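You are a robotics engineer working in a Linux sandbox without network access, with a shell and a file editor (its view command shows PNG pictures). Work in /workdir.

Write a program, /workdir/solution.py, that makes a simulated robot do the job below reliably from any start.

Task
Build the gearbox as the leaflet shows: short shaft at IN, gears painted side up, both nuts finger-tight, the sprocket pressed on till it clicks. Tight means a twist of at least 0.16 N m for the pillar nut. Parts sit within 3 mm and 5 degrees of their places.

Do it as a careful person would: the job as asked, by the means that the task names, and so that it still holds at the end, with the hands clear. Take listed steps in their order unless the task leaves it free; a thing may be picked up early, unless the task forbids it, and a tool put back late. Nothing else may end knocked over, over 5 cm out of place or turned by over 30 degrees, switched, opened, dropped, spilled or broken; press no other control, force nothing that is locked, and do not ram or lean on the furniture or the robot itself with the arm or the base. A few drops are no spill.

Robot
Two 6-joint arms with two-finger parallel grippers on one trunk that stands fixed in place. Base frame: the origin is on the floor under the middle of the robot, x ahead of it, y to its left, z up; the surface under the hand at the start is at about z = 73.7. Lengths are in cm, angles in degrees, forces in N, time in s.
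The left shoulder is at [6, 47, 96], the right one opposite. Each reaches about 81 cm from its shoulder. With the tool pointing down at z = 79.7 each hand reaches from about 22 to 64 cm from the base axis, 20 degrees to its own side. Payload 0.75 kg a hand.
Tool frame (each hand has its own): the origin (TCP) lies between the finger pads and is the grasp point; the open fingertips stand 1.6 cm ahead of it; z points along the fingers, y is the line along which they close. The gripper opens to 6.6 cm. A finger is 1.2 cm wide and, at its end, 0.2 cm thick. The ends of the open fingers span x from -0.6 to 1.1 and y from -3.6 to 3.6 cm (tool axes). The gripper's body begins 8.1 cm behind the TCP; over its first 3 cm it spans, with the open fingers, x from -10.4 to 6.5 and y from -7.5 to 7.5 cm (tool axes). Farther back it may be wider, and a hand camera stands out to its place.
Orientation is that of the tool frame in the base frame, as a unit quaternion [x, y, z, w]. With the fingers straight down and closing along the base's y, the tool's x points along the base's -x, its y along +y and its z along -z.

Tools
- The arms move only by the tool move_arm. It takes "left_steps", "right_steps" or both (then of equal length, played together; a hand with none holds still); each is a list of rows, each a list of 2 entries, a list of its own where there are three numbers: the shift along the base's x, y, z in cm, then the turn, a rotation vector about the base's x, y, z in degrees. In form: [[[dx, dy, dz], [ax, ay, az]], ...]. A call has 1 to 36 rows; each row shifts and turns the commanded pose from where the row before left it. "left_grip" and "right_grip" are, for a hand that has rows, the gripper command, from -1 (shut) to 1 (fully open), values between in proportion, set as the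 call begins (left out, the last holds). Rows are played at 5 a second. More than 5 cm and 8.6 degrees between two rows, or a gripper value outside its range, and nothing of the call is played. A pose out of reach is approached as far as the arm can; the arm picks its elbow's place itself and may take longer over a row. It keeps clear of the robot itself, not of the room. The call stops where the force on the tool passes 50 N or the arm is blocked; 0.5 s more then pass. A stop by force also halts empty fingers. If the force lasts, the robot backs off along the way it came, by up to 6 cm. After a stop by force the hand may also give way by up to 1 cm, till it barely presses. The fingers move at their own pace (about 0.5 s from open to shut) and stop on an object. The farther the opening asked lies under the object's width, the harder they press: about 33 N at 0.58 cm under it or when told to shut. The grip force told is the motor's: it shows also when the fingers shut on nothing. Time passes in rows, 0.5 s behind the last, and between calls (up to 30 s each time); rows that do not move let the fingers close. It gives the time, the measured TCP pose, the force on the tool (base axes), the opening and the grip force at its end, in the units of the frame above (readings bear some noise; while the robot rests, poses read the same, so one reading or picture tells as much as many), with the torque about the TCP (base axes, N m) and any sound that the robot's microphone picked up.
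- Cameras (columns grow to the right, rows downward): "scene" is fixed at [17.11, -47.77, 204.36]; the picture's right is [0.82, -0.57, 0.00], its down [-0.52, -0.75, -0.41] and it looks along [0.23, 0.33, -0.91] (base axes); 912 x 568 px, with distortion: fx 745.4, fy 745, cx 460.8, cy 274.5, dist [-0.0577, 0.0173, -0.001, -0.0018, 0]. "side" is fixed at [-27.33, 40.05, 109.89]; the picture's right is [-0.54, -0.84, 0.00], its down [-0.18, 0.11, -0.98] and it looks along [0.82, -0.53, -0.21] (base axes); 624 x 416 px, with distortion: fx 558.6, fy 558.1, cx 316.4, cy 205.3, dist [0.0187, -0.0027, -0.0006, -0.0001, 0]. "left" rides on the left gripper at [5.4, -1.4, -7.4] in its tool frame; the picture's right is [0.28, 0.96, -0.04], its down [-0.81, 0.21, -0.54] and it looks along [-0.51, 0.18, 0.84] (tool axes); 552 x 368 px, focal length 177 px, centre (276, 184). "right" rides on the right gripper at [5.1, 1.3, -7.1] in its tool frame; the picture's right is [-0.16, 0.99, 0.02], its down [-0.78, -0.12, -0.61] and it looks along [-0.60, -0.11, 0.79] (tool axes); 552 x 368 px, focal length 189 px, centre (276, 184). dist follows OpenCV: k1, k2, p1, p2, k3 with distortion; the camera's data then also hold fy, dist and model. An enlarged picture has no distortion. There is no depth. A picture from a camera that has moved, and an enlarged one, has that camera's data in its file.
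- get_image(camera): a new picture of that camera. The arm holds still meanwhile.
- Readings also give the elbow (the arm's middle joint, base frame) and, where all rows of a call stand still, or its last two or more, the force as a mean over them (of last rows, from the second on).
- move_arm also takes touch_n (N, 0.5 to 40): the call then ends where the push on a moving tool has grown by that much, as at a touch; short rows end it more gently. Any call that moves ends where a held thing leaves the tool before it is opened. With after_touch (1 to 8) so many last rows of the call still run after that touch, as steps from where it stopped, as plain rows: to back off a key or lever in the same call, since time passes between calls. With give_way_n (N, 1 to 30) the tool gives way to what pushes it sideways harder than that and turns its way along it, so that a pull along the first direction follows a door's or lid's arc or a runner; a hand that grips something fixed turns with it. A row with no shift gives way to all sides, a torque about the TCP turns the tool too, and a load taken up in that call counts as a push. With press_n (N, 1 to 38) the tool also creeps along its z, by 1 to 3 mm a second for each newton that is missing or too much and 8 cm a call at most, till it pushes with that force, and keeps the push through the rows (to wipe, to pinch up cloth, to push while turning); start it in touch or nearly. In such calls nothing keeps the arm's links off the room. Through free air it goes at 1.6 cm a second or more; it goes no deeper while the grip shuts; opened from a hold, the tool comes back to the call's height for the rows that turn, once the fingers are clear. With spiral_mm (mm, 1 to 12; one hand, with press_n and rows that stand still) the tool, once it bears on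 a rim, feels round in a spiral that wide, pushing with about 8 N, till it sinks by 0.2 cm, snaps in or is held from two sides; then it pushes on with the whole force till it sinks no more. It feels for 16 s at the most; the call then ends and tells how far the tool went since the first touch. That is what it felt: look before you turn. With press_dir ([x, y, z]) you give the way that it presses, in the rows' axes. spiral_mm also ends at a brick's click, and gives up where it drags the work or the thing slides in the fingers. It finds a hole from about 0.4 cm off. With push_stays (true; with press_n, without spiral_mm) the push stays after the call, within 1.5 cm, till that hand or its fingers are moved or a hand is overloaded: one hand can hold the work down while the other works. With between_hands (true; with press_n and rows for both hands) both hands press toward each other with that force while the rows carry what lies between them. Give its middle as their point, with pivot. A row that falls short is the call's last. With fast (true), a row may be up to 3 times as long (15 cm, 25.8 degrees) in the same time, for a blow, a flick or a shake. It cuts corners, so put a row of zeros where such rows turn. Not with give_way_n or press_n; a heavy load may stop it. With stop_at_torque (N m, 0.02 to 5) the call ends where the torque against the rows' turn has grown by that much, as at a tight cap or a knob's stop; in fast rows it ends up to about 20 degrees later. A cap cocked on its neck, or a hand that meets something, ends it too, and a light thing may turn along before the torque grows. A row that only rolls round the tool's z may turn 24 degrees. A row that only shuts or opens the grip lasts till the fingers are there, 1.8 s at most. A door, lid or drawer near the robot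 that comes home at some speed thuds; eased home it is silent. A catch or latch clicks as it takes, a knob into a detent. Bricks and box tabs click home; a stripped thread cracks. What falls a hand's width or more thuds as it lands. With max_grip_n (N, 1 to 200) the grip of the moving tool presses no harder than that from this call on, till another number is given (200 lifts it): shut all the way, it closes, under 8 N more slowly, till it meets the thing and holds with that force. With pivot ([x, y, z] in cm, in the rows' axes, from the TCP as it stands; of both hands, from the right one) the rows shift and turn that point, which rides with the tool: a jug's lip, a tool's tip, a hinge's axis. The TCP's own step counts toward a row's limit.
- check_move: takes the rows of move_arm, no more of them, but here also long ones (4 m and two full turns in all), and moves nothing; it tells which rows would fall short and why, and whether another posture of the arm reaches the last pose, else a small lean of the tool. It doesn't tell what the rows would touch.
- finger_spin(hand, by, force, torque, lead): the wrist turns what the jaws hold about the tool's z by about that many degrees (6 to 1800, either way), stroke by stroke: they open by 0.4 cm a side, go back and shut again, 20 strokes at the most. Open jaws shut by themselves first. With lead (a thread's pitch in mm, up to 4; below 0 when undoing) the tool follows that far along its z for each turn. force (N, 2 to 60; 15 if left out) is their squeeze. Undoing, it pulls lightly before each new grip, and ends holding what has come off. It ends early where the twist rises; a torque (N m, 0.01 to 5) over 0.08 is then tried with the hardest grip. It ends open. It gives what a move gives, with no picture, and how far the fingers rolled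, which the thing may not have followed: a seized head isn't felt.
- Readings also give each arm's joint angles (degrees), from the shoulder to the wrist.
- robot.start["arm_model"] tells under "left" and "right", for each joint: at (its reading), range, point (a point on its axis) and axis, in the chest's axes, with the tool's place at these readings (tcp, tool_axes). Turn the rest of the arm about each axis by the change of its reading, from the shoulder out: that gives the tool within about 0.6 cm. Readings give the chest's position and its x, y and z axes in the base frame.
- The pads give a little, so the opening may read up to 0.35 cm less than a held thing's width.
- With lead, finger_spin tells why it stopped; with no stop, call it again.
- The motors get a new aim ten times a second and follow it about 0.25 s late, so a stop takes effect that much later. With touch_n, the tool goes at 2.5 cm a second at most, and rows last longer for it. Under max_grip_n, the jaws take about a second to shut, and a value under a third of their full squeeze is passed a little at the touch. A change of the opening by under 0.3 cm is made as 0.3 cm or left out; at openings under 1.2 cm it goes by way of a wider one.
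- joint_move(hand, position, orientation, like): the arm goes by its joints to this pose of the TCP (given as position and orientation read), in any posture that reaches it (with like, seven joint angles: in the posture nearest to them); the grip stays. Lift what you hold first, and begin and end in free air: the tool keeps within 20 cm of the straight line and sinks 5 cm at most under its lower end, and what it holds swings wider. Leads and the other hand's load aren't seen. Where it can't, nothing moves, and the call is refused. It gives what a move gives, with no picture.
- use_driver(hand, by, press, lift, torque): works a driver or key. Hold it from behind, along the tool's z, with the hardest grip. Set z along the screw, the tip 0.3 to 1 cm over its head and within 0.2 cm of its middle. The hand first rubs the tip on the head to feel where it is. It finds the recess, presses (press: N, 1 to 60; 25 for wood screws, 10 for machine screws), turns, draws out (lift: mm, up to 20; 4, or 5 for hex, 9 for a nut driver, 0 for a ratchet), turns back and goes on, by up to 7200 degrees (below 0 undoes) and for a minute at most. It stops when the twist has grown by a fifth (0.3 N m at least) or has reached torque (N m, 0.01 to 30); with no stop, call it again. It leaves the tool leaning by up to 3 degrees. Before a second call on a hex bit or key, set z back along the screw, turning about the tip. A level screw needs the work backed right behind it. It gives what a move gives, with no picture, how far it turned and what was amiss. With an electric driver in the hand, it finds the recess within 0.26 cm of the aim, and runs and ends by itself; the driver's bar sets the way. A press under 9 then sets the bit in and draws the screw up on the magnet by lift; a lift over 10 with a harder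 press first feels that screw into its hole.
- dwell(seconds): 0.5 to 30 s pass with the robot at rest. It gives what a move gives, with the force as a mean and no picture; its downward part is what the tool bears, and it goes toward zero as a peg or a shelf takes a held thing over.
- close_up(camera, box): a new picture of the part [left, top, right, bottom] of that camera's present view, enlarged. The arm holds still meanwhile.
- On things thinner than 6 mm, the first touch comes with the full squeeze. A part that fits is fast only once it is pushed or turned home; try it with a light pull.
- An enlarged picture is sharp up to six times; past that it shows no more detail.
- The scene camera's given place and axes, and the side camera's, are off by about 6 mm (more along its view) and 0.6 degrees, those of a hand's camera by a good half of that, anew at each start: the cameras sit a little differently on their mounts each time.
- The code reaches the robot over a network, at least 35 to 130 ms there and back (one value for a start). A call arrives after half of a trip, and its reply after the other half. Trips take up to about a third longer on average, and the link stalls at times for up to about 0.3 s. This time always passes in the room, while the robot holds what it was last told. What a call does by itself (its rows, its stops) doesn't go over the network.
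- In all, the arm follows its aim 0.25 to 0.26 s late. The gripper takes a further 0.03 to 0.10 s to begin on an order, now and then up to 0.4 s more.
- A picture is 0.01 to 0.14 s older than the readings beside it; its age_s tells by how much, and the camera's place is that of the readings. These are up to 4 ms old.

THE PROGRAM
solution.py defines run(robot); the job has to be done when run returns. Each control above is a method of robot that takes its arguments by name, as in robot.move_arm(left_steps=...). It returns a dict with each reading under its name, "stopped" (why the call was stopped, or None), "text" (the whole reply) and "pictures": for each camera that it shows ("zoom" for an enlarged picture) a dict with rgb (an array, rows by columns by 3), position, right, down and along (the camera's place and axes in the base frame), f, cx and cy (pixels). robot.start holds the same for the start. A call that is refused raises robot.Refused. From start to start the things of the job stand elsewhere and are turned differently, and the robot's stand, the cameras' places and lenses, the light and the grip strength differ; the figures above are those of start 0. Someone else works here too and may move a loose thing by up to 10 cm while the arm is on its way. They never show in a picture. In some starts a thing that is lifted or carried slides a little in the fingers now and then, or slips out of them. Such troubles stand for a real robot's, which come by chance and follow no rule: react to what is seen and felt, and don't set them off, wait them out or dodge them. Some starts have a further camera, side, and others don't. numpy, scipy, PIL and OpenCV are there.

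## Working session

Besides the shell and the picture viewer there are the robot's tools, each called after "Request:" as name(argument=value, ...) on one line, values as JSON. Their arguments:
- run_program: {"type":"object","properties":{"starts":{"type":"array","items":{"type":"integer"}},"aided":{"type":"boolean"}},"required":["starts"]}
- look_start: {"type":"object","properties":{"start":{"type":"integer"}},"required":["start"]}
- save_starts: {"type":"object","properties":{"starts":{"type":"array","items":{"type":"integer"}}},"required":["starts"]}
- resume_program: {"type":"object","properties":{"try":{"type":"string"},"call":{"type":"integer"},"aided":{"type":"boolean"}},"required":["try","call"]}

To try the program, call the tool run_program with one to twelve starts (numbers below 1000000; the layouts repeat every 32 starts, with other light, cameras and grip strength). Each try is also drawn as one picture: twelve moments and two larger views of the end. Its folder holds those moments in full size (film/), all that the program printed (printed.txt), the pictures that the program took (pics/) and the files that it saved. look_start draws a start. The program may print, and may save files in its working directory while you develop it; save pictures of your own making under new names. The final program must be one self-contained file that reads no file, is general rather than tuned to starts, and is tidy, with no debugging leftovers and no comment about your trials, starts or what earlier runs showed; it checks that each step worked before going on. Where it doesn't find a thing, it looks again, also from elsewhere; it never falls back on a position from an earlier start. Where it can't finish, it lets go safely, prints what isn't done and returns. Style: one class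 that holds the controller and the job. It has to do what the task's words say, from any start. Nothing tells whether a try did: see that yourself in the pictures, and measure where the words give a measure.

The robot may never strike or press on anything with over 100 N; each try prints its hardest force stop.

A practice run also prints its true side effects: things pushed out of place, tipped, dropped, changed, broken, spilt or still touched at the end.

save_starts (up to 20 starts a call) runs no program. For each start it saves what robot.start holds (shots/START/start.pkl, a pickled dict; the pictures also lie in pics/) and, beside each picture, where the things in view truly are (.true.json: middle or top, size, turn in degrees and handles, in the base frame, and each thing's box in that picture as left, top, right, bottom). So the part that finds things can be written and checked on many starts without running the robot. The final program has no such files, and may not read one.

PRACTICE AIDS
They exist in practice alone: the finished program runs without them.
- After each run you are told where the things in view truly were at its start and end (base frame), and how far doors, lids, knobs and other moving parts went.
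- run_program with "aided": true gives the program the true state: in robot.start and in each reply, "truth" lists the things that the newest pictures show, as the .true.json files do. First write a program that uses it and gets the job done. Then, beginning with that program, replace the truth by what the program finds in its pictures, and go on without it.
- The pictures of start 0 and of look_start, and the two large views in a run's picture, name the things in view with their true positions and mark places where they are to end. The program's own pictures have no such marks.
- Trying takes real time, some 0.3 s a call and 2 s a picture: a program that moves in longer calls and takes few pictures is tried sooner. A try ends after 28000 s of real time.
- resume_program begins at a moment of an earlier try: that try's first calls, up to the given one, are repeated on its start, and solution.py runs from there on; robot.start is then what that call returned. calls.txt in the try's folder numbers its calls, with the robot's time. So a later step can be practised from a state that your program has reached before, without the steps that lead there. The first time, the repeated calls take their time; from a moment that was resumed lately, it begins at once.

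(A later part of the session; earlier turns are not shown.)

```bash
cd /workdir && ls && wc -l src/* && cat build.py show.sh ed.py
```

```text
build.py
cal.py
core.py
dev
dl.py
ed.py
explib.py
mont.py
pics
runs
shots
show.sh
solution.py
src
start0
stats.py
t1.py
t10.py
t11.py
t12.py
t13.py
t14.py
t15.py
t16.py
t2.py
t20.py
t21.py
t22.py
t23.py
t24.py
t25.py
t3.py
t4.py
t5.py
t6.py
t7.py
t8.py
t9.py
tmp
   18 src/10_head.py
   53 src/20_math.py
  235 src/25_edges.py
  122 src/30_models.py
  204 src/40_motion.py
  203 src/45_sight.py
  115 src/47_survey.py
  139 src/50_plan.py
  172 src/60_hand.py
  125 src/70_job.py
    3 src/99_tail.py
 1389 total
import sys,glob,pickle,base64
fs=sorted(glob.glob('/workdir/src/*.py')); extra=''
if len(sys.argv)>1: fs=fs[:-1]+['/workdir/dev/dev.py',f'/workdir/dev/{sys.argv[1]}.py']
if len(sys.argv)>2:
    d=glob.glob('/workdir/runs/'+sys.argv[2]+('' if 'start' in sys.argv[2] else '*'))[0]; n,b=pickle.load(open(d+'/marks.pkl','rb'))[sys.argv[3]]
    extra='SNAPN=%d\nSNAP=%r\nFIRST=%s\n'%(n,base64.b64encode(b),sys.argv[4] if len(sys.argv)>4 else sys.argv[3][1:] if sys.argv[3][1:].isdigit() else 0); print('resume',d,'call',n)
open('/workdir/solution.py','w').write(''.join(open(f).read() for f in fs)+extra)
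open('/workdir/core.py','w').write(''.join(open(f).read() for f in sorted(glob.glob('/workdir/src/*.py'))))
#!/bin/bash
# show.sh RUNPREFIX [grep -v pattern]
for d in /workdir/runs/$1*; do echo "## $d"; cat $d/printed.txt; grep -Ev " (${2:-learn|housing|travel|mount}) " $d/out.txt | sed 's/  */ /g; s/\[ /[/g; s/ \]/]/g' | cut -c1-170; done
def sub(f,a,b,n=1):
    import glob; f=glob.glob('/workdir/src/'+f+'*')[0] if f[0].isdigit() else f
    s=open(f).read(); assert a in s,(f,a); open(f,'w').write(s.replace(a,b) if n==0 else s.replace(a,b,n))
def meth(f,name,new):
    "replace a whole method or function"
    import glob,re; f=glob.glob('/workdir/src/'+f+'*')[0]; s=open(f).read()
    m=re.search(r'^( *)(@staticmethod\n *)?def '+name+r'\(',s,re.M); assert m,name
    e=re.compile(r'\n\n+(?= {0,%d}\S)'%len(m.group(1))).search(s,m.end()); end=e.start() if e else len(s.rstrip('\n'))
    open(f,'w').write(s[:m.start()]+new.strip('\n')+s[end:] if new.strip() else s[:m.start()]+s[end:].lstrip('\n'))
```

```bash
cd /workdir && cat src/10_head* src/20_math* src/25_edges*
```

```text
"""Builds the gearbox of the leaflet.  Lengths are in cm, angles in degrees.

The housing lies at the edge of the arms' reach, so parts are held with the tool leaning about its
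closing line and the hand camera on top, from where it looks straight down on the fingertips.  The
arms' readings are only a first guess: every grasp and every fit is lined up by matching the edges
of the parts and of the housing in the hand camera's pictures.
"""
import re
from types import SimpleNamespace as Record

import cv2
import numpy as np
from scipy import ndimage
from scipy.spatial.transform import Rotation

SIDE = {"left": 1, "right": -1}
UP = np.array([0.0, 0.0, 1.0])


def turn(vector):
    return cv2.Rodrigues(np.radians(np.asarray(vector, float)))[0]


def turn_of(matrix):
    return Rotation.from_matrix(matrix[:3, :3]).as_rotvec(degrees=True)


def pose(place=(0, 0, 0), axes=np.eye(3)):
    frame = np.eye(4)
    frame[:3, :3], frame[:3, 3] = axes, place
    return frame


def about_y(angle):
    return pose(axes=turn([0, angle, 0]))


def about_z(angle):
    return pose(axes=turn([0, 0, angle]))


def inverse(frame):
    return pose(-frame[:3, :3].T @ frame[:3, 3], frame[:3, :3].T)


def carry(frame, points):
    return np.asarray(points, float) @ frame[:3, :3].T + frame[:3, 3]


def raised(frame, height):
    return pose(UP * height) @ frame


def heading(vector):
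    return np.degrees(np.arctan2(vector[1], vector[0]))


def wrap(angle, period=360):
    return (angle + period / 2) % period - period / 2


def length(vectors):
    return np.linalg.norm(vectors, axis=-1)


def between(first, second, share):
    """The pose that lies a share of the way from the first pose to the second."""
    swing = turn_of(second @ inverse(first))
    place = first[:3, 3] + share * (second[:3, 3] - first[:3, 3])
    return pose(place, turn(share * swing) @ first[:3, :3])


# An edge model has a row for each sample: its point, its tangent (the inside lies to the left, seen
# from above) and the colour mix in which the inside is the brighter side.
ANY, LIGHT, DARK = (0, 0, 0), (0.33, 0.34, 0.33), (-0.33, -0.34, -0.33)
RED, YELLOW, BLUE = (0.7, -0.4, -0.3), (0.45, 0.25, -0.7), (-0.45, -0.25, 0.7)


def edge_rows(points, tangents, tone):
    return np.hstack([points, np.broadcast_to(tangents, points.shape), np.broadcast_to(tone, points.shape)])


def moved(rows, frame):
    return np.hstack([carry(frame, rows[:, :3]), rows[:, 3:6] @ frame[:3, :3].T, rows[:, 6:]])


def circle(radius, z, tone=ANY, centre=(0, 0), count=36):
    angle = np.arange(count) * 2 * np.pi / count
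    out = np.stack([np.cos(angle), np.sin(angle), 0 * angle], 1)
    return edge_rows(radius * out + [*centre, z], np.cross(UP, out), tone)


def line(start, end, tone=ANY, count=10):
    start, end = np.array(start, float), np.array(end, float)
    shares = (np.arange(count)[:, None] + 0.5) / count
    return edge_rows(start + shares * (end - start), (end - start) / length(end - start), tone)


def oblong(half_x, half_y, z, tone=ANY, centre=(0, 0), trim=0.0, counts=(10, 20)):
    rows = []
    for sign in (1, -1):
        for ends, count in zip(([[half_x - trim, half_y], [trim - half_x, half_y]],
                                [[half_x, trim - half_y], [half_x, half_y - trim]]), counts):
            rows.append(line(*[(*(sign * np.array(end) + centre), z) for end in ends], tone, count))
    return np.vstack(rows)


def flanks(radius, low, high, eye, tone=ANY, centre=(0, 0), count=8):
    """The two outlines of an upright cylinder."""
    toward = eye[:2] - centre
    spread = np.degrees(np.arccos(min(1.0, radius / max(length(toward), 1e-6))))
    rows = []
    for sign, ends in ((1, (low, high)), (-1, (high, low))):
        foot = turn([0, 0, heading(toward) + sign * spread])[:2, 0] * radius + centre
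        rows.append(line((*foot, ends[0]), (*foot, ends[1]), tone, count if spread > 25 else 0))
    return np.vstack(rows)


def solid(x, y, radius, low, high, half=(0, 0), yaw=0):
    """An upright prism: a rectangle of the given half sides, grown all round by the radius."""
    return np.array([x, y, radius, low, high, *half, yaw], float)


def set_up(solids, frame, scale):
    """The solids of a thing, scaled and moved to its pose."""
    placed = np.array(solids) * ([scale] * 7 + [1])
    placed[:, :2] = carry(frame, placed[:, :3] * [1, 1, 0])[:, :2]
    return placed + [0, 0, 0, frame[2, 3], frame[2, 3], 0, 0, heading(frame[:3, 0])]


def outside(solids, points):
    """How far the points lie beside and above each solid, with the solids along the last axis."""
    x, y, radius, _, high, half_x, half_y, yaw = np.transpose(solids)
    dx, dy = points[..., 0] - x, points[..., 1] - y
    cos, sin = np.cos(np.radians(yaw)), np.sin(np.radians(yaw))
    u, v = np.abs(cos * dx + sin * dy) - half_x, np.abs(cos * dy - sin * dx) - half_y
    beside = np.hypot(np.maximum(u, 0), np.maximum(v, 0)) + np.minimum(np.maximum(u, v), 0) - radius
    return beside, points[..., 2] - high


def in_sight(rows, eye, solids):
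    """The rows of an edge model that no solid hides."""
    if not len(solids):
        return rows
    solids = np.array(solids)
    start, ray = rows[:, None, :3], (eye - rows[:, :3])[:, None]
    low, high = (np.clip((solids[:, k] - start[..., 2]) / ray[..., 2], 0, 1) for k in (3, 4))
    shares = low + np.linspace(0, 1, 9)[:, None, None] * (high - low)
    beside = outside(solids, start + shares[..., None] * ray)[0]
    return rows[~((beside < -0.02) & (high - low > 0.004)).any((0, 2))]


def view_of(picture):
    axes = np.stack([picture["right"], picture["down"], picture["along"]], 1)
    image = cv2.GaussianBlur(picture["rgb"].astype(np.float32), (0, 0), 0.8)
    return Record(image=image, frame=pose(picture["position"], Rotation.from_matrix(axes).as_matrix()),
                  focal=np.array([picture["f"], picture.get("fy", picture["f"])]),
                  centre=np.array([picture["cx"], picture["cy"]]) - 0.5,
                  masked=np.full(image.shape[:2], np.inf))


def project(view, points):
    """Pixels of points that are given in the camera's frame."""
    return points[..., :2] / np.maximum(points[..., 2:], 0.3) * view.focal + view.centre


def sample(image, pixels):
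    flat = pixels.reshape(-1, pixels.shape[-2], 2).astype(np.float32)
    values = cv2.remap(image, flat, None, cv2.INTER_LINEAR, borderMode=cv2.BORDER_REPLICATE)
    return values.reshape(pixels.shape[:-1] + image.shape[2:])


def masking(view, points, distance=0.0):
    """The view without what lies in the points' outline and beyond a distance."""
    outline = cv2.convexHull(np.round(project(view, np.reshape(points, (-1, 3)))).astype(np.int32))
    cover = cv2.fillConvexPoly(np.zeros(view.masked.shape, np.uint8), outline, 1)
    cover = cv2.polylines(cover, [outline], True, 1, 7)
    return Record(**{**vars(view), "masked": np.where(cover, np.minimum(view.masked, distance), view.masked)})


def visible(view, points):
    pixels, last = project(view, points), np.array(view.masked.shape[::-1]) - 1
    index = np.clip(np.round(pixels), 0, last).astype(int)
    inside = ((pixels > 3) & (pixels < last - 3)).all(-1) & (points[..., 2] > 1)
    return inside & (length(points) < view.masked[index[..., 1], index[..., 0]])


def draw_model(view, rows, frame):
    """Pixels, outward normals and rows of the model's samples that lie in the usable picture."""
    points = carry(frame, rows[:, :3])
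    pixels = project(view, points)
    along = project(view, points + 0.01 * rows[:, 3:6] @ frame[:3, :3].T) - pixels
    along /= length(along)[:, None] + 1e-9
    keep = visible(view, points)
    return pixels[keep], along[keep, ::-1] * [-1, 1], rows[keep]


def contrast(change, tones):
    """Strength of colour changes in the wanted mix; any change counts where no mix is given."""
    return np.where(tones.any(-1), (change * tones).sum(-1), 0.58 * length(change))


def find_edges(view, pixels, normals, tones, reach):
    """Offset along each normal to the likeliest edge, and its strength."""
    steps = np.arange(-int(reach) - 2, int(reach) + 3)
    across = np.array([-2.0, 0.0, 2.0])[:, None, None, None] * (normals[:, ::-1] * [1, -1])[:, None]
    colours = sample(view.image, pixels[:, None] + steps[:, None] * normals[:, None] + across).mean(0)
    response = contrast(colours[:, :-2] - colours[:, 2:], tones[:, None])
    left, middle, right = response[:, :-2], response[:, 1:-1], response[:, 2:]
    peaks = np.where((middle >= left) & (middle > right), np.maximum(middle, 0), 0)
    best = np.argmax(np.sqrt(peaks) * np.exp(-(steps[2:-2] / reach) ** 2), 1)
    left, middle, right, peak = (a[np.arange(len(best)), best] for a in (left, middle, right, peaks))
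    return steps[2:-2][best] + np.clip(0.5 * (right - left) / (2 * middle - left - right + 1e-6), -0.5, 0.5), peak


def fit_edges(views, model, frame, freedom, reaches=(8, 5, 3, 2), prior=None):
    """Refines a thing's pose in the camera's frame.  `model` gives its edges as seen from a point, and
    `freedom` says how far it may shift and turn from the prior, along and about its own axes."""
    prior = frame if prior is None else prior
    pull = np.diag(1 / np.square(freedom))
    support, normal_matrix = 0.0, pull
    for reach in reaches:
        rows = model(inverse(frame)[:3, 3])
        slopes, offsets, strengths = [np.zeros((0, 6))], [[]], [[]]
        for view in views:
            pixels, normals, seen = draw_model(view, rows, frame)
            if not len(seen):
                continue
            offset, strength = find_edges(view, pixels, normals, seen[:, 6:9], reach)
            points = carry(frame, seen[:, :3])
            side = normals * view.focal / points[:, 2:]
            way = np.column_stack([side, -(side * points[:, :2]).sum(1) / points[:, 2]]) @ frame[:3, :3]
            slopes.append(np.hstack([way, np.radians(np.cross(seen[:, :3], way))]))
            offsets.append(offset)
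            strengths.append(strength)
        slopes, offsets, strengths = np.vstack(slopes), np.hstack(offsets), np.hstack(strengths)
        if len(offsets) < 12:
            return Record(frame=frame, support=0.0, count=0, spread=np.diag(np.square(freedom)))
        drift = inverse(prior) @ frame
        drift = np.r_[drift[:3, 3], turn_of(drift)]
        step = np.zeros(6)
        for width in (reach, 0.6 * reach, 0.4 * reach, 0.3 * reach):
            weights = 0.5 * strengths ** 2 / (strengths ** 2 + 60) / (1 + ((offsets - slopes @ step) / width) ** 2) ** 2
            normal_matrix = slopes.T * weights @ slopes + pull
            step = np.linalg.solve(normal_matrix, slopes.T @ (weights * offsets) - pull @ drift)
        frame = frame @ pose(step[:3], turn(step[3:]))
        support = np.mean((np.abs(offsets - slopes @ step) < 1.0) & (strengths > 4))
    return Record(frame=frame, support=support, count=len(offsets), spread=np.linalg.inv(normal_matrix))


def plan_of(views, frame, half, step):
    """The pictures laid onto the xy plane of a frame, as far as `half` from its origin; later ones lie on top."""
    counts = np.round(np.broadcast_to(half, 2) / step).astype(int)
    grid = np.mgrid[-counts[0]:counts[0] + 1, -counts[1]:counts[1] + 1, :1][..., 0].transpose(1, 2, 0) * step
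    image, seen = np.zeros(grid.shape, np.float32), np.zeros(grid.shape[:2], bool)
    points = carry(frame, grid)
    for view in views:
        if visible(view, points[::6, ::6]).any():
            inside = visible(view, points)
            blur = 0.4 * step * view.focal[0] / np.median(points[inside, 2])
            colours = sample(cv2.GaussianBlur(view.image, (0, 0), blur), project(view, points))
            exposure = (image[inside & seen].sum(0) + 1e4) / (colours[inside & seen].sum(0) + 1e4)
            image[inside] = colours[inside] * exposure
            seen |= inside
    seen = ndimage.binary_erosion(seen)
    return Record(image=image, slopes=np.array(np.gradient(image, axis=(0, 1))) * seen[..., None], seen=seen,
                  frame=frame, grid=grid, step=step, eye=inverse(frame)[:3, 3], layers={})


def match_edges(plan, rows):
    """For each place of a plan, the share of the model's edges that show if the model is shifted there."""
    flat = [plan.eye[:2] + (points[:, :2] - plan.eye[:2]) * plan.eye[2] / (plan.eye[2] - points[:, 2:])
            for points in (rows[:, :3], rows[:, :3] + 0.01 * rows[:, 3:6])]
    sectors = np.round((heading((flat[1] - flat[0]).T) + 90) / 15).astype(int) % 24
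    total, count = np.zeros((2, *plan.seen.shape), np.float32)
    for shift, sector, tone in zip(np.round(flat[0] / plan.step).astype(int), sectors, rows[:, 6:9]):
        key = (sector, *tone)
        if key not in plan.layers:
            slopes = (plan.slopes @ tone.astype(np.float32))[..., None] if tone.any() else 0.58 * plan.slopes
            inward = np.tensordot(turn([0, 0, 15 * sector])[:2, 0].astype(np.float32), slopes, 1)
            agreement = (inward * (np.abs(inward) if tone.any() else inward)).sum(-1) / ((slopes ** 2).sum((0, 3)) + 6)
            plan.layers[key] = np.maximum(agreement, 0) ** 2
        source, target = (tuple(slice(max(k, 0), max(size + min(k, 0), 0)) for k, size in zip(way, total.shape))
                          for way in (shift, -shift))
        total[target] += plan.layers[key][source]
        count[target] += plan.seen[source]
    return total / np.maximum(count, 0.6 * len(rows) + 1)



def matches(plan, model, level, reach, yaws):
    """The best poses, in the camera's frame, of a thing whose foot is `level` under a plan; the best first."""
    stances = [pose(-UP * level) @ about_z(yaw) for yaw in yaws]
    scores = np.array([match_edges(plan, moved(model(carry(inverse(stance), plan.eye)), stance)) for stance in stances])
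    best = scores.max(0) * (np.abs(plan.grid) <= reach).all(-1)
    peaks = np.argwhere((best == ndimage.maximum_filter(best, int(1.6 / plan.step))) & (best > 0))
    return [Record(score=best[i, j], frame=plan.frame @ pose(plan.grid[i, j]) @ stances[scores[:, i, j].argmax()])
            for i, j in sorted([*peaks, (0, 0)], key=lambda peak: -best[tuple(peak)])[:4]]


def paint_of(colour):
    hue, saturation, _ = cv2.cvtColor(np.float32([[colour]]), cv2.COLOR_RGB2HSV)[0, 0]
    for paint, middle, spread, least in ((RED, -5, 28, 0.3), (YELLOW, 50, 27, 0.22), (BLUE, 220, 35, 0.36)):
        if abs(wrap(hue - middle)) < spread and saturation > least:
            return paint
    return ANY
```

```bash
cd /workdir && cat src/30_models* src/40_motion*
```

```text
# The kit's measures hold at its largest size; the scale of the kit at hand is measured.  The housing's
# frame lies on the table under its middle, with y pointing to IN.
IN, OUT, STUD = 2.1, -2.1, 7.4
DECK, PILLAR_TOP, STUD_TOP = 3.2, 8.3, 10.7
HOUSING_SOLIDS = [solid(0, 0, 0, 0, 0.5, (5.7, 11.2)), solid(0, 0, 0.5, 0, 2.7, (3.67, 8.29)),
                  solid(0, 0, 0, 0, DECK, (3.7, 8.3))]
HOUSING_SOLIDS += [solid(0, y, 1.09, DECK, PILLAR_TOP - 0.03) for y in (STUD, -STUD)]
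HOUSING_SOLIDS += [solid(0, y, 0.38, PILLAR_TOP, STUD_TOP - 0.1) for y in (STUD, -STUD)]
HOUSING_SOLIDS += [solid(x, y, 0.5, 0, 0.95) for x in (4.755, -4.755) for y in (10.255, -10.255)]
RIB_SOLID = solid(0, 0, 0, 0, 2.75, (4.7, 7.7))
HOLDER_SOLIDS = [solid(0, 0, 0, 0, 2.55, (1.8, 5.0)), solid(0, 0, 0, 0, 0.55, (3.7, 1.15))]
SOCKETS = [(0, 2.8, 0.42), (0, -2.8, 0.42)]
LEAFLET_SOLIDS = [solid(9.5 + step, 0, 0, 0, 3 * step + 2.5, (9.5 - step, 23)) for step in range(9)]


def housing_edges(eye):
    rows = [oblong(5.7, 11.2, 0.5, ANY, trim=0.3), oblong(4.17, 8.79, 2.74, LIGHT, trim=0.8)]
    for sign in (1, -1):
        seat, pillar = (0, sign * IN), (0, sign * STUD)
        rows += [circle(0.51, 0.95, LIGHT, (sign * 4.755, y), 12) for y in (10.255, -10.255)]
        rows += [circle(1.485, DECK, YELLOW, seat), circle(0.72, DECK, BLUE, seat, 16),
                 circle(1.092, 8.28, ANY, pillar, 24), flanks(1.092, DECK, 8.28, eye, ANY, pillar),
                 circle(0.4, 10.6, ANY, pillar, 12), flanks(0.38, 8.3, 10.1, eye, DARK, pillar)]
        for y in np.arange(-3, 4) * 2.5:
            for ends in ([[4.68, -0.1], [4.68, 0.1]], [[4.3, -0.18], [4.55, -0.18]], [[4.55, 0.18], [4.3, 0.18]]):
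                rows.append(line(*[(sign * dx, y + sign * dy, 2.75) for dx, dy in ends], LIGHT, 1))
    return np.vstack(rows)


def holder_edges(eye):
    rows = [oblong(1.81, 5.02, 2.55, YELLOW, trim=0.2)]
    for sign in (1, -1):
        rows += [circle(0.95, 2.88, BLUE, (0, sign * 2.8), 16), circle(0.46, 0.57, LIGHT, (sign * 3.0, 0), 12)]
    return np.vstack(rows)


def shaft_kind(name, height):
    def edges(eye):
        return np.vstack([circle(0.95, 2.47), circle(0.45, height, LIGHT, count=24), circle(0.6, height - 0.15),
                          flanks(0.6, 2.5, height - 0.2, eye, count=14), flanks(0.6, 0.2, 2.2, eye, count=4)])
    return Record(name=name, shape="shaft", edges=edges, height=height, width=1.2, nip=height - 1.7, period=0,
                  face=(0.3, height), paint=ANY, solids=[solid(0, 0, 0.59, 0, height - 0.15), solid(0, 0, 0.95, 2.2, 2.47)])


def gear_kind(name, teeth, tone):
    rows = np.vstack([circle(0.07 * teeth - 0.214, 1.11, tone, count=48), circle(0.96, 1.25, np.negative(tone)),
                      circle(0.722, 1.4, DARK, count=24)])
    return Record(name=name, shape="gear", edges=lambda eye: rows, height=1.4, width=0.14 * teeth, nip=0.55,
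                  period=0, face=(0.035 * teeth + 0.39, 1.11), paint=tone,
                  solids=[solid(0, 0, 0.07 * teeth + 0.12, 0.3, 1.1), solid(0, 0, 0.95, 0, 1.25)])


def bearing_kind():
    rows = np.vstack([circle(1.4, 1.16), circle(1.166, 1.3, DARK), circle(0.904, 1.3, LIGHT),
                      circle(0.62, 1.2, DARK, count=24)])
    return Record(name="bearing", shape="bearing", edges=lambda eye: rows, height=1.3, width=2.8, nip=0.5,
                  period=0, face=(1.28, 1.3), paint=ANY, solids=[solid(0, 0, 1.4, 0, 1.16)])


def plate_kind():
    rows = np.vstack([oblong(2.08, 8.56, 1.2, LIGHT, trim=0.2, counts=(8, 30))]
                     + [circle(1.505, 1.2, DARK, (0, y), 30) for y in (IN, OUT)]
                     + [circle(0.585, 1.2, DARK, (0, y), 20) for y in (STUD, -STUD)])
    return Record(name="plate", shape="plate", edges=lambda eye: rows, height=1.2, width=4.2, nip=0.5,
                  period=180, face=(0.3, 1.2), paint=ANY, solids=[solid(0, 0, 0, 0, 1.2, (2.1, 8.6))])


def nut_kind():
    rows = np.vstack([circle(0.622, 1.4, LIGHT), circle(0.397, 1.4, DARK), circle(0.845, 0.1, YELLOW)])
    return Record(name="nut", shape="nut", edges=lambda eye: rows, height=1.4, width=1.5, nip=0.7,
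                  period=0, face=(0.51, 1.4), paint=YELLOW,
                  solids=[solid(0, 0, 0.72, 0.3, 1.35), solid(0, 0, 0.84, 0, 0.1)])


def sprocket_kind():
    rows = [circle(0.72, 1.5, DARK, count=20), circle(1.171, 1.5, LIGHT, count=28)]
    for angle in np.arange(14) * 360 / 14:
        for ends, count in (([[1.75, -0.32, 0.5], [2.05, -0.22, 0.5]], 2), ([[2.32, -0.1, 0.4], [2.32, 0.1, 0.4]], 1),
                            ([[2.05, 0.22, 0.5], [1.75, 0.32, 0.5]], 2)):
            rows.append(line(*carry(about_z(angle), ends), ANY, count))
    rows = np.vstack(rows)
    return Record(name="sprocket", shape="sprocket", edges=lambda eye: rows, height=1.5, width=2.5, nip=0.85,
                  period=360 / 14, face=(1.45, 0.5), paint=ANY,
                  solids=[solid(0, 0, 2.3, 0, 0.4), solid(0, 0, 1.25, 0, 1.4)])


def finger_corners(opening, sign, back):
    """A finger's cross-section at some distance from its tip: near outer, near inner, far inner, far outer."""
    near, far = 0.809 + 0.196 * back, -0.186 - 0.353 * back
    inner, outer = sign * (opening / 2 + np.array([-0.011 + 0.098 * back, 0.16 + 0.448 * back]))
    return np.array([[x, y, 1.634 - back] for x, y in ((near, outer), (near, inner), (far, inner), (far, outer))])


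def finger_root(opening, sign):
    profile = ((1.7, -3.2), (2.15, -3.6), (2.35, -4.4), (2.0, -7.0), (-2.5, -7.0), (-2.3, -3.2))
    return np.array([[x, sign * (opening / 2 + y), z] for x, z in profile for y in (0.65, 2.7)])


def finger_edges(opening):
    rows = []
    for sign in (1, -1):
        tip, root = finger_corners(opening, sign, 0), finger_corners(opening, sign, 2.5)
        for ends, count in (((root[0], tip[0]), 16), ((tip[1], tip[2]), 6), ((tip[2], root[2]), 16)):
            rows.append(line(*ends[::sign], DARK, count))
    return np.vstack(rows)


def gripper_balls(opening, camera):
    """Balls (x, y, z, radius) in the tool's frame that cover the gripper, with a margin away from the tips."""
    balls = [(*camera, 2.2)]
    for sign in (1, -1):
        for back in (0, 0.5, 1, 1.6, 2.3, 3, 3.8, 4.6, 5.4):
            corners = finger_corners(opening, sign, back)
            balls += [(*point, 0.05 * back) for point in np.vstack([corners, (corners + np.roll(corners, 1, 0)) / 2])]
        balls += [(x, sign * (opening / 2 + 2), z, 1.6) for x in (-1.6, 0, 1.6) for z in (-4.8, -6.8)]
        balls += [(x, sign * y, -9.2, 1.7) for x in (-1.8, 0, 1.8) for y in (0.9, 2.7, 4.6, 6.5)]
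        balls += [(x, sign * 1.2, z, 1.7) for x, z in ((-3.5, -11.5), (-6, -12.8), (-8, -12), (-10.1, -10.9),
                                                       (-10.8, -12.3), (-8.5, -14))]
    balls += [(0, 0, z, 4) for z in (-13, -16.5, -20)]
    return np.array(balls)


BENCH = pose((48, -2, 74))
NIP = np.array([0.25, 0, 1.634])
STIFFNESS = np.array([1.7, 2.5, 4.0, 0.45, 0.7, 0.36])
PARKED = np.array([88, -25, 115, 0, 90, 60.0])
WAITING = np.array([-8, 12, 90, 30, 50, 110.0])


def leaning(place, toward, lean):
    """The tool's pose with its fingertips at a place, pointing down and leaning toward a heading."""
    return pose(place) @ about_z(toward) @ about_y(-lean) @ np.diag([1.0, -1, -1, 1]) @ pose(-NIP)


class Setback(Exception):
    pass


class GearboxBuilder:
    def __init__(self, robot):
        self.robot = robot
        self.state = robot.start
        self.arms = [self.describe_arm(hand) for hand in SIDE]
        self.housing, self.scale = BENCH, 0.965
        self.doubt = np.diag(np.square([1, 1, 1, 1.5, 0.02] + 2 * [0.8, 0.8, 0.8, 2.2, 2.2, 2.2, 0, 0.3, 0.3, 0.3, 0.2, 0]))
        self.scene, self.fixtures, self.clutter = None, [], np.zeros((0, 8))
        self.busy, self.clicked = None, False
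        kinds = [(shaft_kind("short shaft", 8.45), IN, 1.0), (shaft_kind("long shaft", 10.05), OUT, 1.0),
                 (gear_kind("small red gear", 22, RED), IN, 3.5), (gear_kind("large red gear", 38, RED), OUT, 3.5),
                 (gear_kind("large yellow gear", 36, YELLOW), IN, 4.9),
                 (gear_kind("small yellow gear", 24, YELLOW), OUT, 4.9),
                 (gear_kind("small blue gear", 25, BLUE), IN, 6.3), (gear_kind("large blue gear", 35, BLUE), OUT, 6.3),
                 (bearing_kind(), IN, 7.7), (bearing_kind(), OUT, 7.7), (plate_kind(), 0, PILLAR_TOP),
                 (nut_kind(), STUD, 9.5), (nut_kind(), -STUD, 9.5), (sprocket_kind(), OUT, 9.75)]
        self.parts = [Record(**vars(kind), seat=np.array([0, y, z]), frame=None, stage="loose") for kind, y, z in kinds]

    # ------------------------------------------------------------------ arms

    def call(self, name, **arguments):
        reply = getattr(self.robot, name)(**arguments)
        if "left_position" in reply:
            self.state = reply
        self.clicked |= bool(re.search(r"heard:.*(snap|click)", reply["text"]))
        return reply

    def describe_arm(self, hand):
        model = self.robot.start["arm_model"][hand]
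        points = np.array(model["point"])
        arm = Record(
            hand=hand, side=SIDE[hand], shoulder=points[1] + self.state["chest position"],
            limits=np.delete(model["range"], 2, 0), upper=length(points[3] - points[1]),
            fore=length(points[5] - points[3]), wrist=length(model["tcp"] - points[5]), crank=11.23,
            errors=np.r_[np.zeros(7), 0.2, np.zeros(4)], bias=np.zeros(6), slack=np.zeros(6), push=0.0,
            held=None, hold=None, lens=None, adrift=True)
        arm.mount = inverse(self.reading(arm)) @ view_of(self.robot.start["pictures"][hand]).frame
        arm.command = self.reading(arm)
        return arm

    def anchor(self, arm):
        """Sets the arm's commanded pose anew, which is not known at the start or after a stop."""
        aim = raised(self.reading(arm), 1.0)
        try:
            reply = self.call("joint_move", hand=arm.hand, position=aim[:3, 3].tolist(),
                              orientation=Rotation.from_matrix(aim[:3, :3]).as_quat().tolist(),
                              like=list(self.state[arm.hand + "_joint angles"]))
        except self.robot.Refused:
            self.note("anchor refused")
            return
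        if not reply["stopped"]:
            arm.command, arm.adrift = aim, False

    def reading(self, arm):
        axes = Rotation.from_quat(self.state[arm.hand + "_orientation"]).as_matrix()
        return pose(self.state[arm.hand + "_position"], axes)

    def opening(self, arm):
        return self.state[arm.hand + "_opening"]

    def motors(self, arm):
        solved = self.solve(arm, self.reading(arm))
        return np.delete(self.state[arm.hand + "_joint angles"], 2) if solved is None else solved

    def angles(self, arm):
        """The true joint angles: those of the motors, with the measured errors added."""
        motors = self.motors(arm)
        return motors + arm.errors[:6] + arm.errors[6:] * self.loads(arm, motors)

    def tool(self, arm):
        return self.forward(arm, self.angles(arm))

    @staticmethod
    def links(arm, angles):
        """Frames of the shoulder, elbow, wrist and tool."""
        shoulder = pose(arm.shoulder) @ about_z(-arm.side * angles[0])
        elbow = shoulder @ about_y(angles[1] + arm.crank) @ pose(UP * arm.upper)
        wrist = elbow @ about_y(angles[2] - arm.crank) @ pose(UP * arm.fore) @ about_z(-arm.side * angles[3])
        tool = wrist @ about_y(angles[4]) @ pose(UP * arm.wrist) @ about_z(-arm.side * angles[5])
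        return shoulder, elbow, wrist, tool

    def forward(self, arm, angles):
        return self.links(arm, angles)[3]

    @staticmethod
    def solve(arm, tool):
        """Joint angles that put the tool at a pose, or None beyond reach."""
        wrist = tool[:3, 3] - arm.wrist * tool[:3, 2] - arm.shoulder
        span = length(wrist)
        if not 8 < span < arm.upper + arm.fore:
            return None
        bend = np.arccos((span ** 2 - arm.upper ** 2 - arm.fore ** 2) / (2 * arm.upper * arm.fore))
        rise = np.arccos((span ** 2 + arm.upper ** 2 - arm.fore ** 2) / (2 * arm.upper * span))
        upper, bend = np.degrees([np.arccos(wrist[2] / span) - rise, bend])
        rest = (about_z(heading(wrist)) @ about_y(upper + bend)).T @ tool
        return np.array([-arm.side * heading(wrist), upper - arm.crank, bend + arm.crank,
                         -arm.side * heading(rest[:2, 2]), np.degrees(np.arccos(np.clip(rest[2, 2], -1, 1))),
                         -arm.side * heading([-rest[2, 0], rest[2, 1]])])

    def loads(self, arm, angles):
        """The share of its greatest load that the arm's weight puts on each joint."""
        shoulder, elbow, wrist, tool = self.links(arm, angles)
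        upper, fore, hand = (np.cross(UP, b[:3, 3] - a[:3, 3])
                             for a, b in ((shoulder, elbow), (elbow, wrist), (wrist, tool)))
        return np.array([0, (upper + 0.7 * fore + 0.22 * hand) @ shoulder[:3, 1] / 50,
                         (fore + 0.32 * hand) @ shoulder[:3, 1] / 32,
                         -arm.side * hand @ wrist[:3, 2] / 20, hand @ wrist[:3, 1] / 20, 0])

    def give(self, arm, angles):
        """How far each joint sags under the arm's weight, and the half width of its friction band."""
        loads = self.loads(arm, angles)
        return loads * [0, 1.43, 0.7, 0.4, 0.24, 0], np.array([0.27, 0.2 + 0.67 * abs(loads[1]), 0.35, 0.17, 0.12, 0.25])

    def strain(self, arm, angles, push):
        """How far the joints must be aimed past their places to push down with so many newtons."""
        shoulder, elbow, wrist, tool = self.links(arm, angles)
        axes = np.array([-arm.side * UP, shoulder[:3, 1], elbow[:3, 1],
                         -arm.side * wrist[:3, 2], wrist[:3, 1], -arm.side * tool[:3, 2]])
        levers = carry(tool, NIP) - [frame[:3, 3] for frame in (shoulder, shoulder, elbow, wrist, wrist, tool)]
        return -push * np.cross(axes, levers)[:, 2] / 100 / STIFFNESS

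    def aim_for(self, arm, angles):
        """The pose to command for some joint angles: past them by as much as sag, friction and effort hold back."""
        sag, band = self.give(arm, angles)
        motors = angles - arm.errors[:6] - arm.errors[6:] * self.loads(arm, angles)
        return self.forward(arm, motors - sag - arm.bias + band * arm.slack + self.strain(arm, angles, arm.push))

    def play(self, arm, path, grip=None, free=True, push=0.0, **options):
        """Moves the joints along a path while the downward push grows or fades; tells whether the twist stopped it."""
        previous, rows = self.angles(arm), []
        for angles, arm.push in zip(path, np.linspace(arm.push, push, len(path) + 1)[1:]):
            arm.slack = np.clip(0.5 * arm.slack + (angles - previous) / 0.08, -1, 1)
            aim = self.aim_for(arm, angles)
            shift, swing = aim[:3, 3] - arm.command[:3, 3], turn_of(aim @ inverse(arm.command))
            pieces = int(max(length(shift) / 4.8, length(swing) / 8.4)) + 1
            rows += [[(shift / pieces).tolist(), (swing / pieces).tolist()]] * pieces
            previous, arm.command = angles, aim
        for first in range(0, len(rows), 36):
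            if self.send(arm, rows[first:first + 36], grip, **options):
                return True
        if free and not push and not arm.adrift:
            miss, band = self.angles(arm) - previous, self.give(arm, previous)[1]
            beyond = miss - band * arm.slack - np.clip(miss - band * arm.slack, -band, band)
            arm.bias = np.clip(arm.bias + 0.5 * np.where(np.abs(arm.slack) > 0.9, miss, beyond), -1.6, 1.6)
        return False

    def send(self, arm, rows, grip, **options):
        if grip is not None:
            options[arm.hand + "_grip"] = float(np.clip(grip / 3.3 - 1, -1, 1))
        stop = self.call("move_arm", **{arm.hand + "_steps": rows}, **options)["stopped"]
        if stop:
            arm.slack, arm.push, arm.adrift = np.zeros(6), 0.0, True
            arm.command = self.aim_for(arm, self.angles(arm))
            if "torque grew" not in stop:
                raise Setback(stop)
        return bool(stop)

    @staticmethod
    def sweep(start, end):
        count = int(np.abs(end - start) @ [1.6, 1.4, 1.0, 0.7, 0.7, 0.7] / 7) + 2
        return [start + share * (end - start) for share in np.linspace(0, 1, count + 1)[1:]]

    def straight(self, arm, start, end, step=1.0):
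        count = int(max(length(end[:3, 3] - start[:3, 3]) / step, length(turn_of(end @ inverse(start))) / 5)) + 1
        path = [self.solve(arm, between(start, end, share)) for share in np.linspace(0, 1, count + 1)[1:]]
        if any(angles is None for angles in path):
            raise Setback("a move is out of reach")
        return path

    def slide_to(self, arm, target, step=1.0, **options):
        """Moves the tool along a straight line."""
        return self.play(arm, self.straight(arm, self.tool(arm), target, step), **options)

    def miss(self, arm, target, point=NIP):
        return carry(self.tool(arm), point) - carry(target, point)

    def settle_at(self, arm, target, beside=0.1, above=0.1, point=NIP, tries=5):
        """Corrects the tool's pose in free air until a point that rides with it is where it should be."""
        for _ in range(tries):
            miss = self.miss(arm, target, point)
            if length(miss[:2]) < beside and abs(miss[2]) < above:
                return
            self.slide_to(arm, target)

    def set_grip(self, arm, width):
        self.send(arm, [[[0, 0, 0], [0, 0, 0]]] * 2, width)
```

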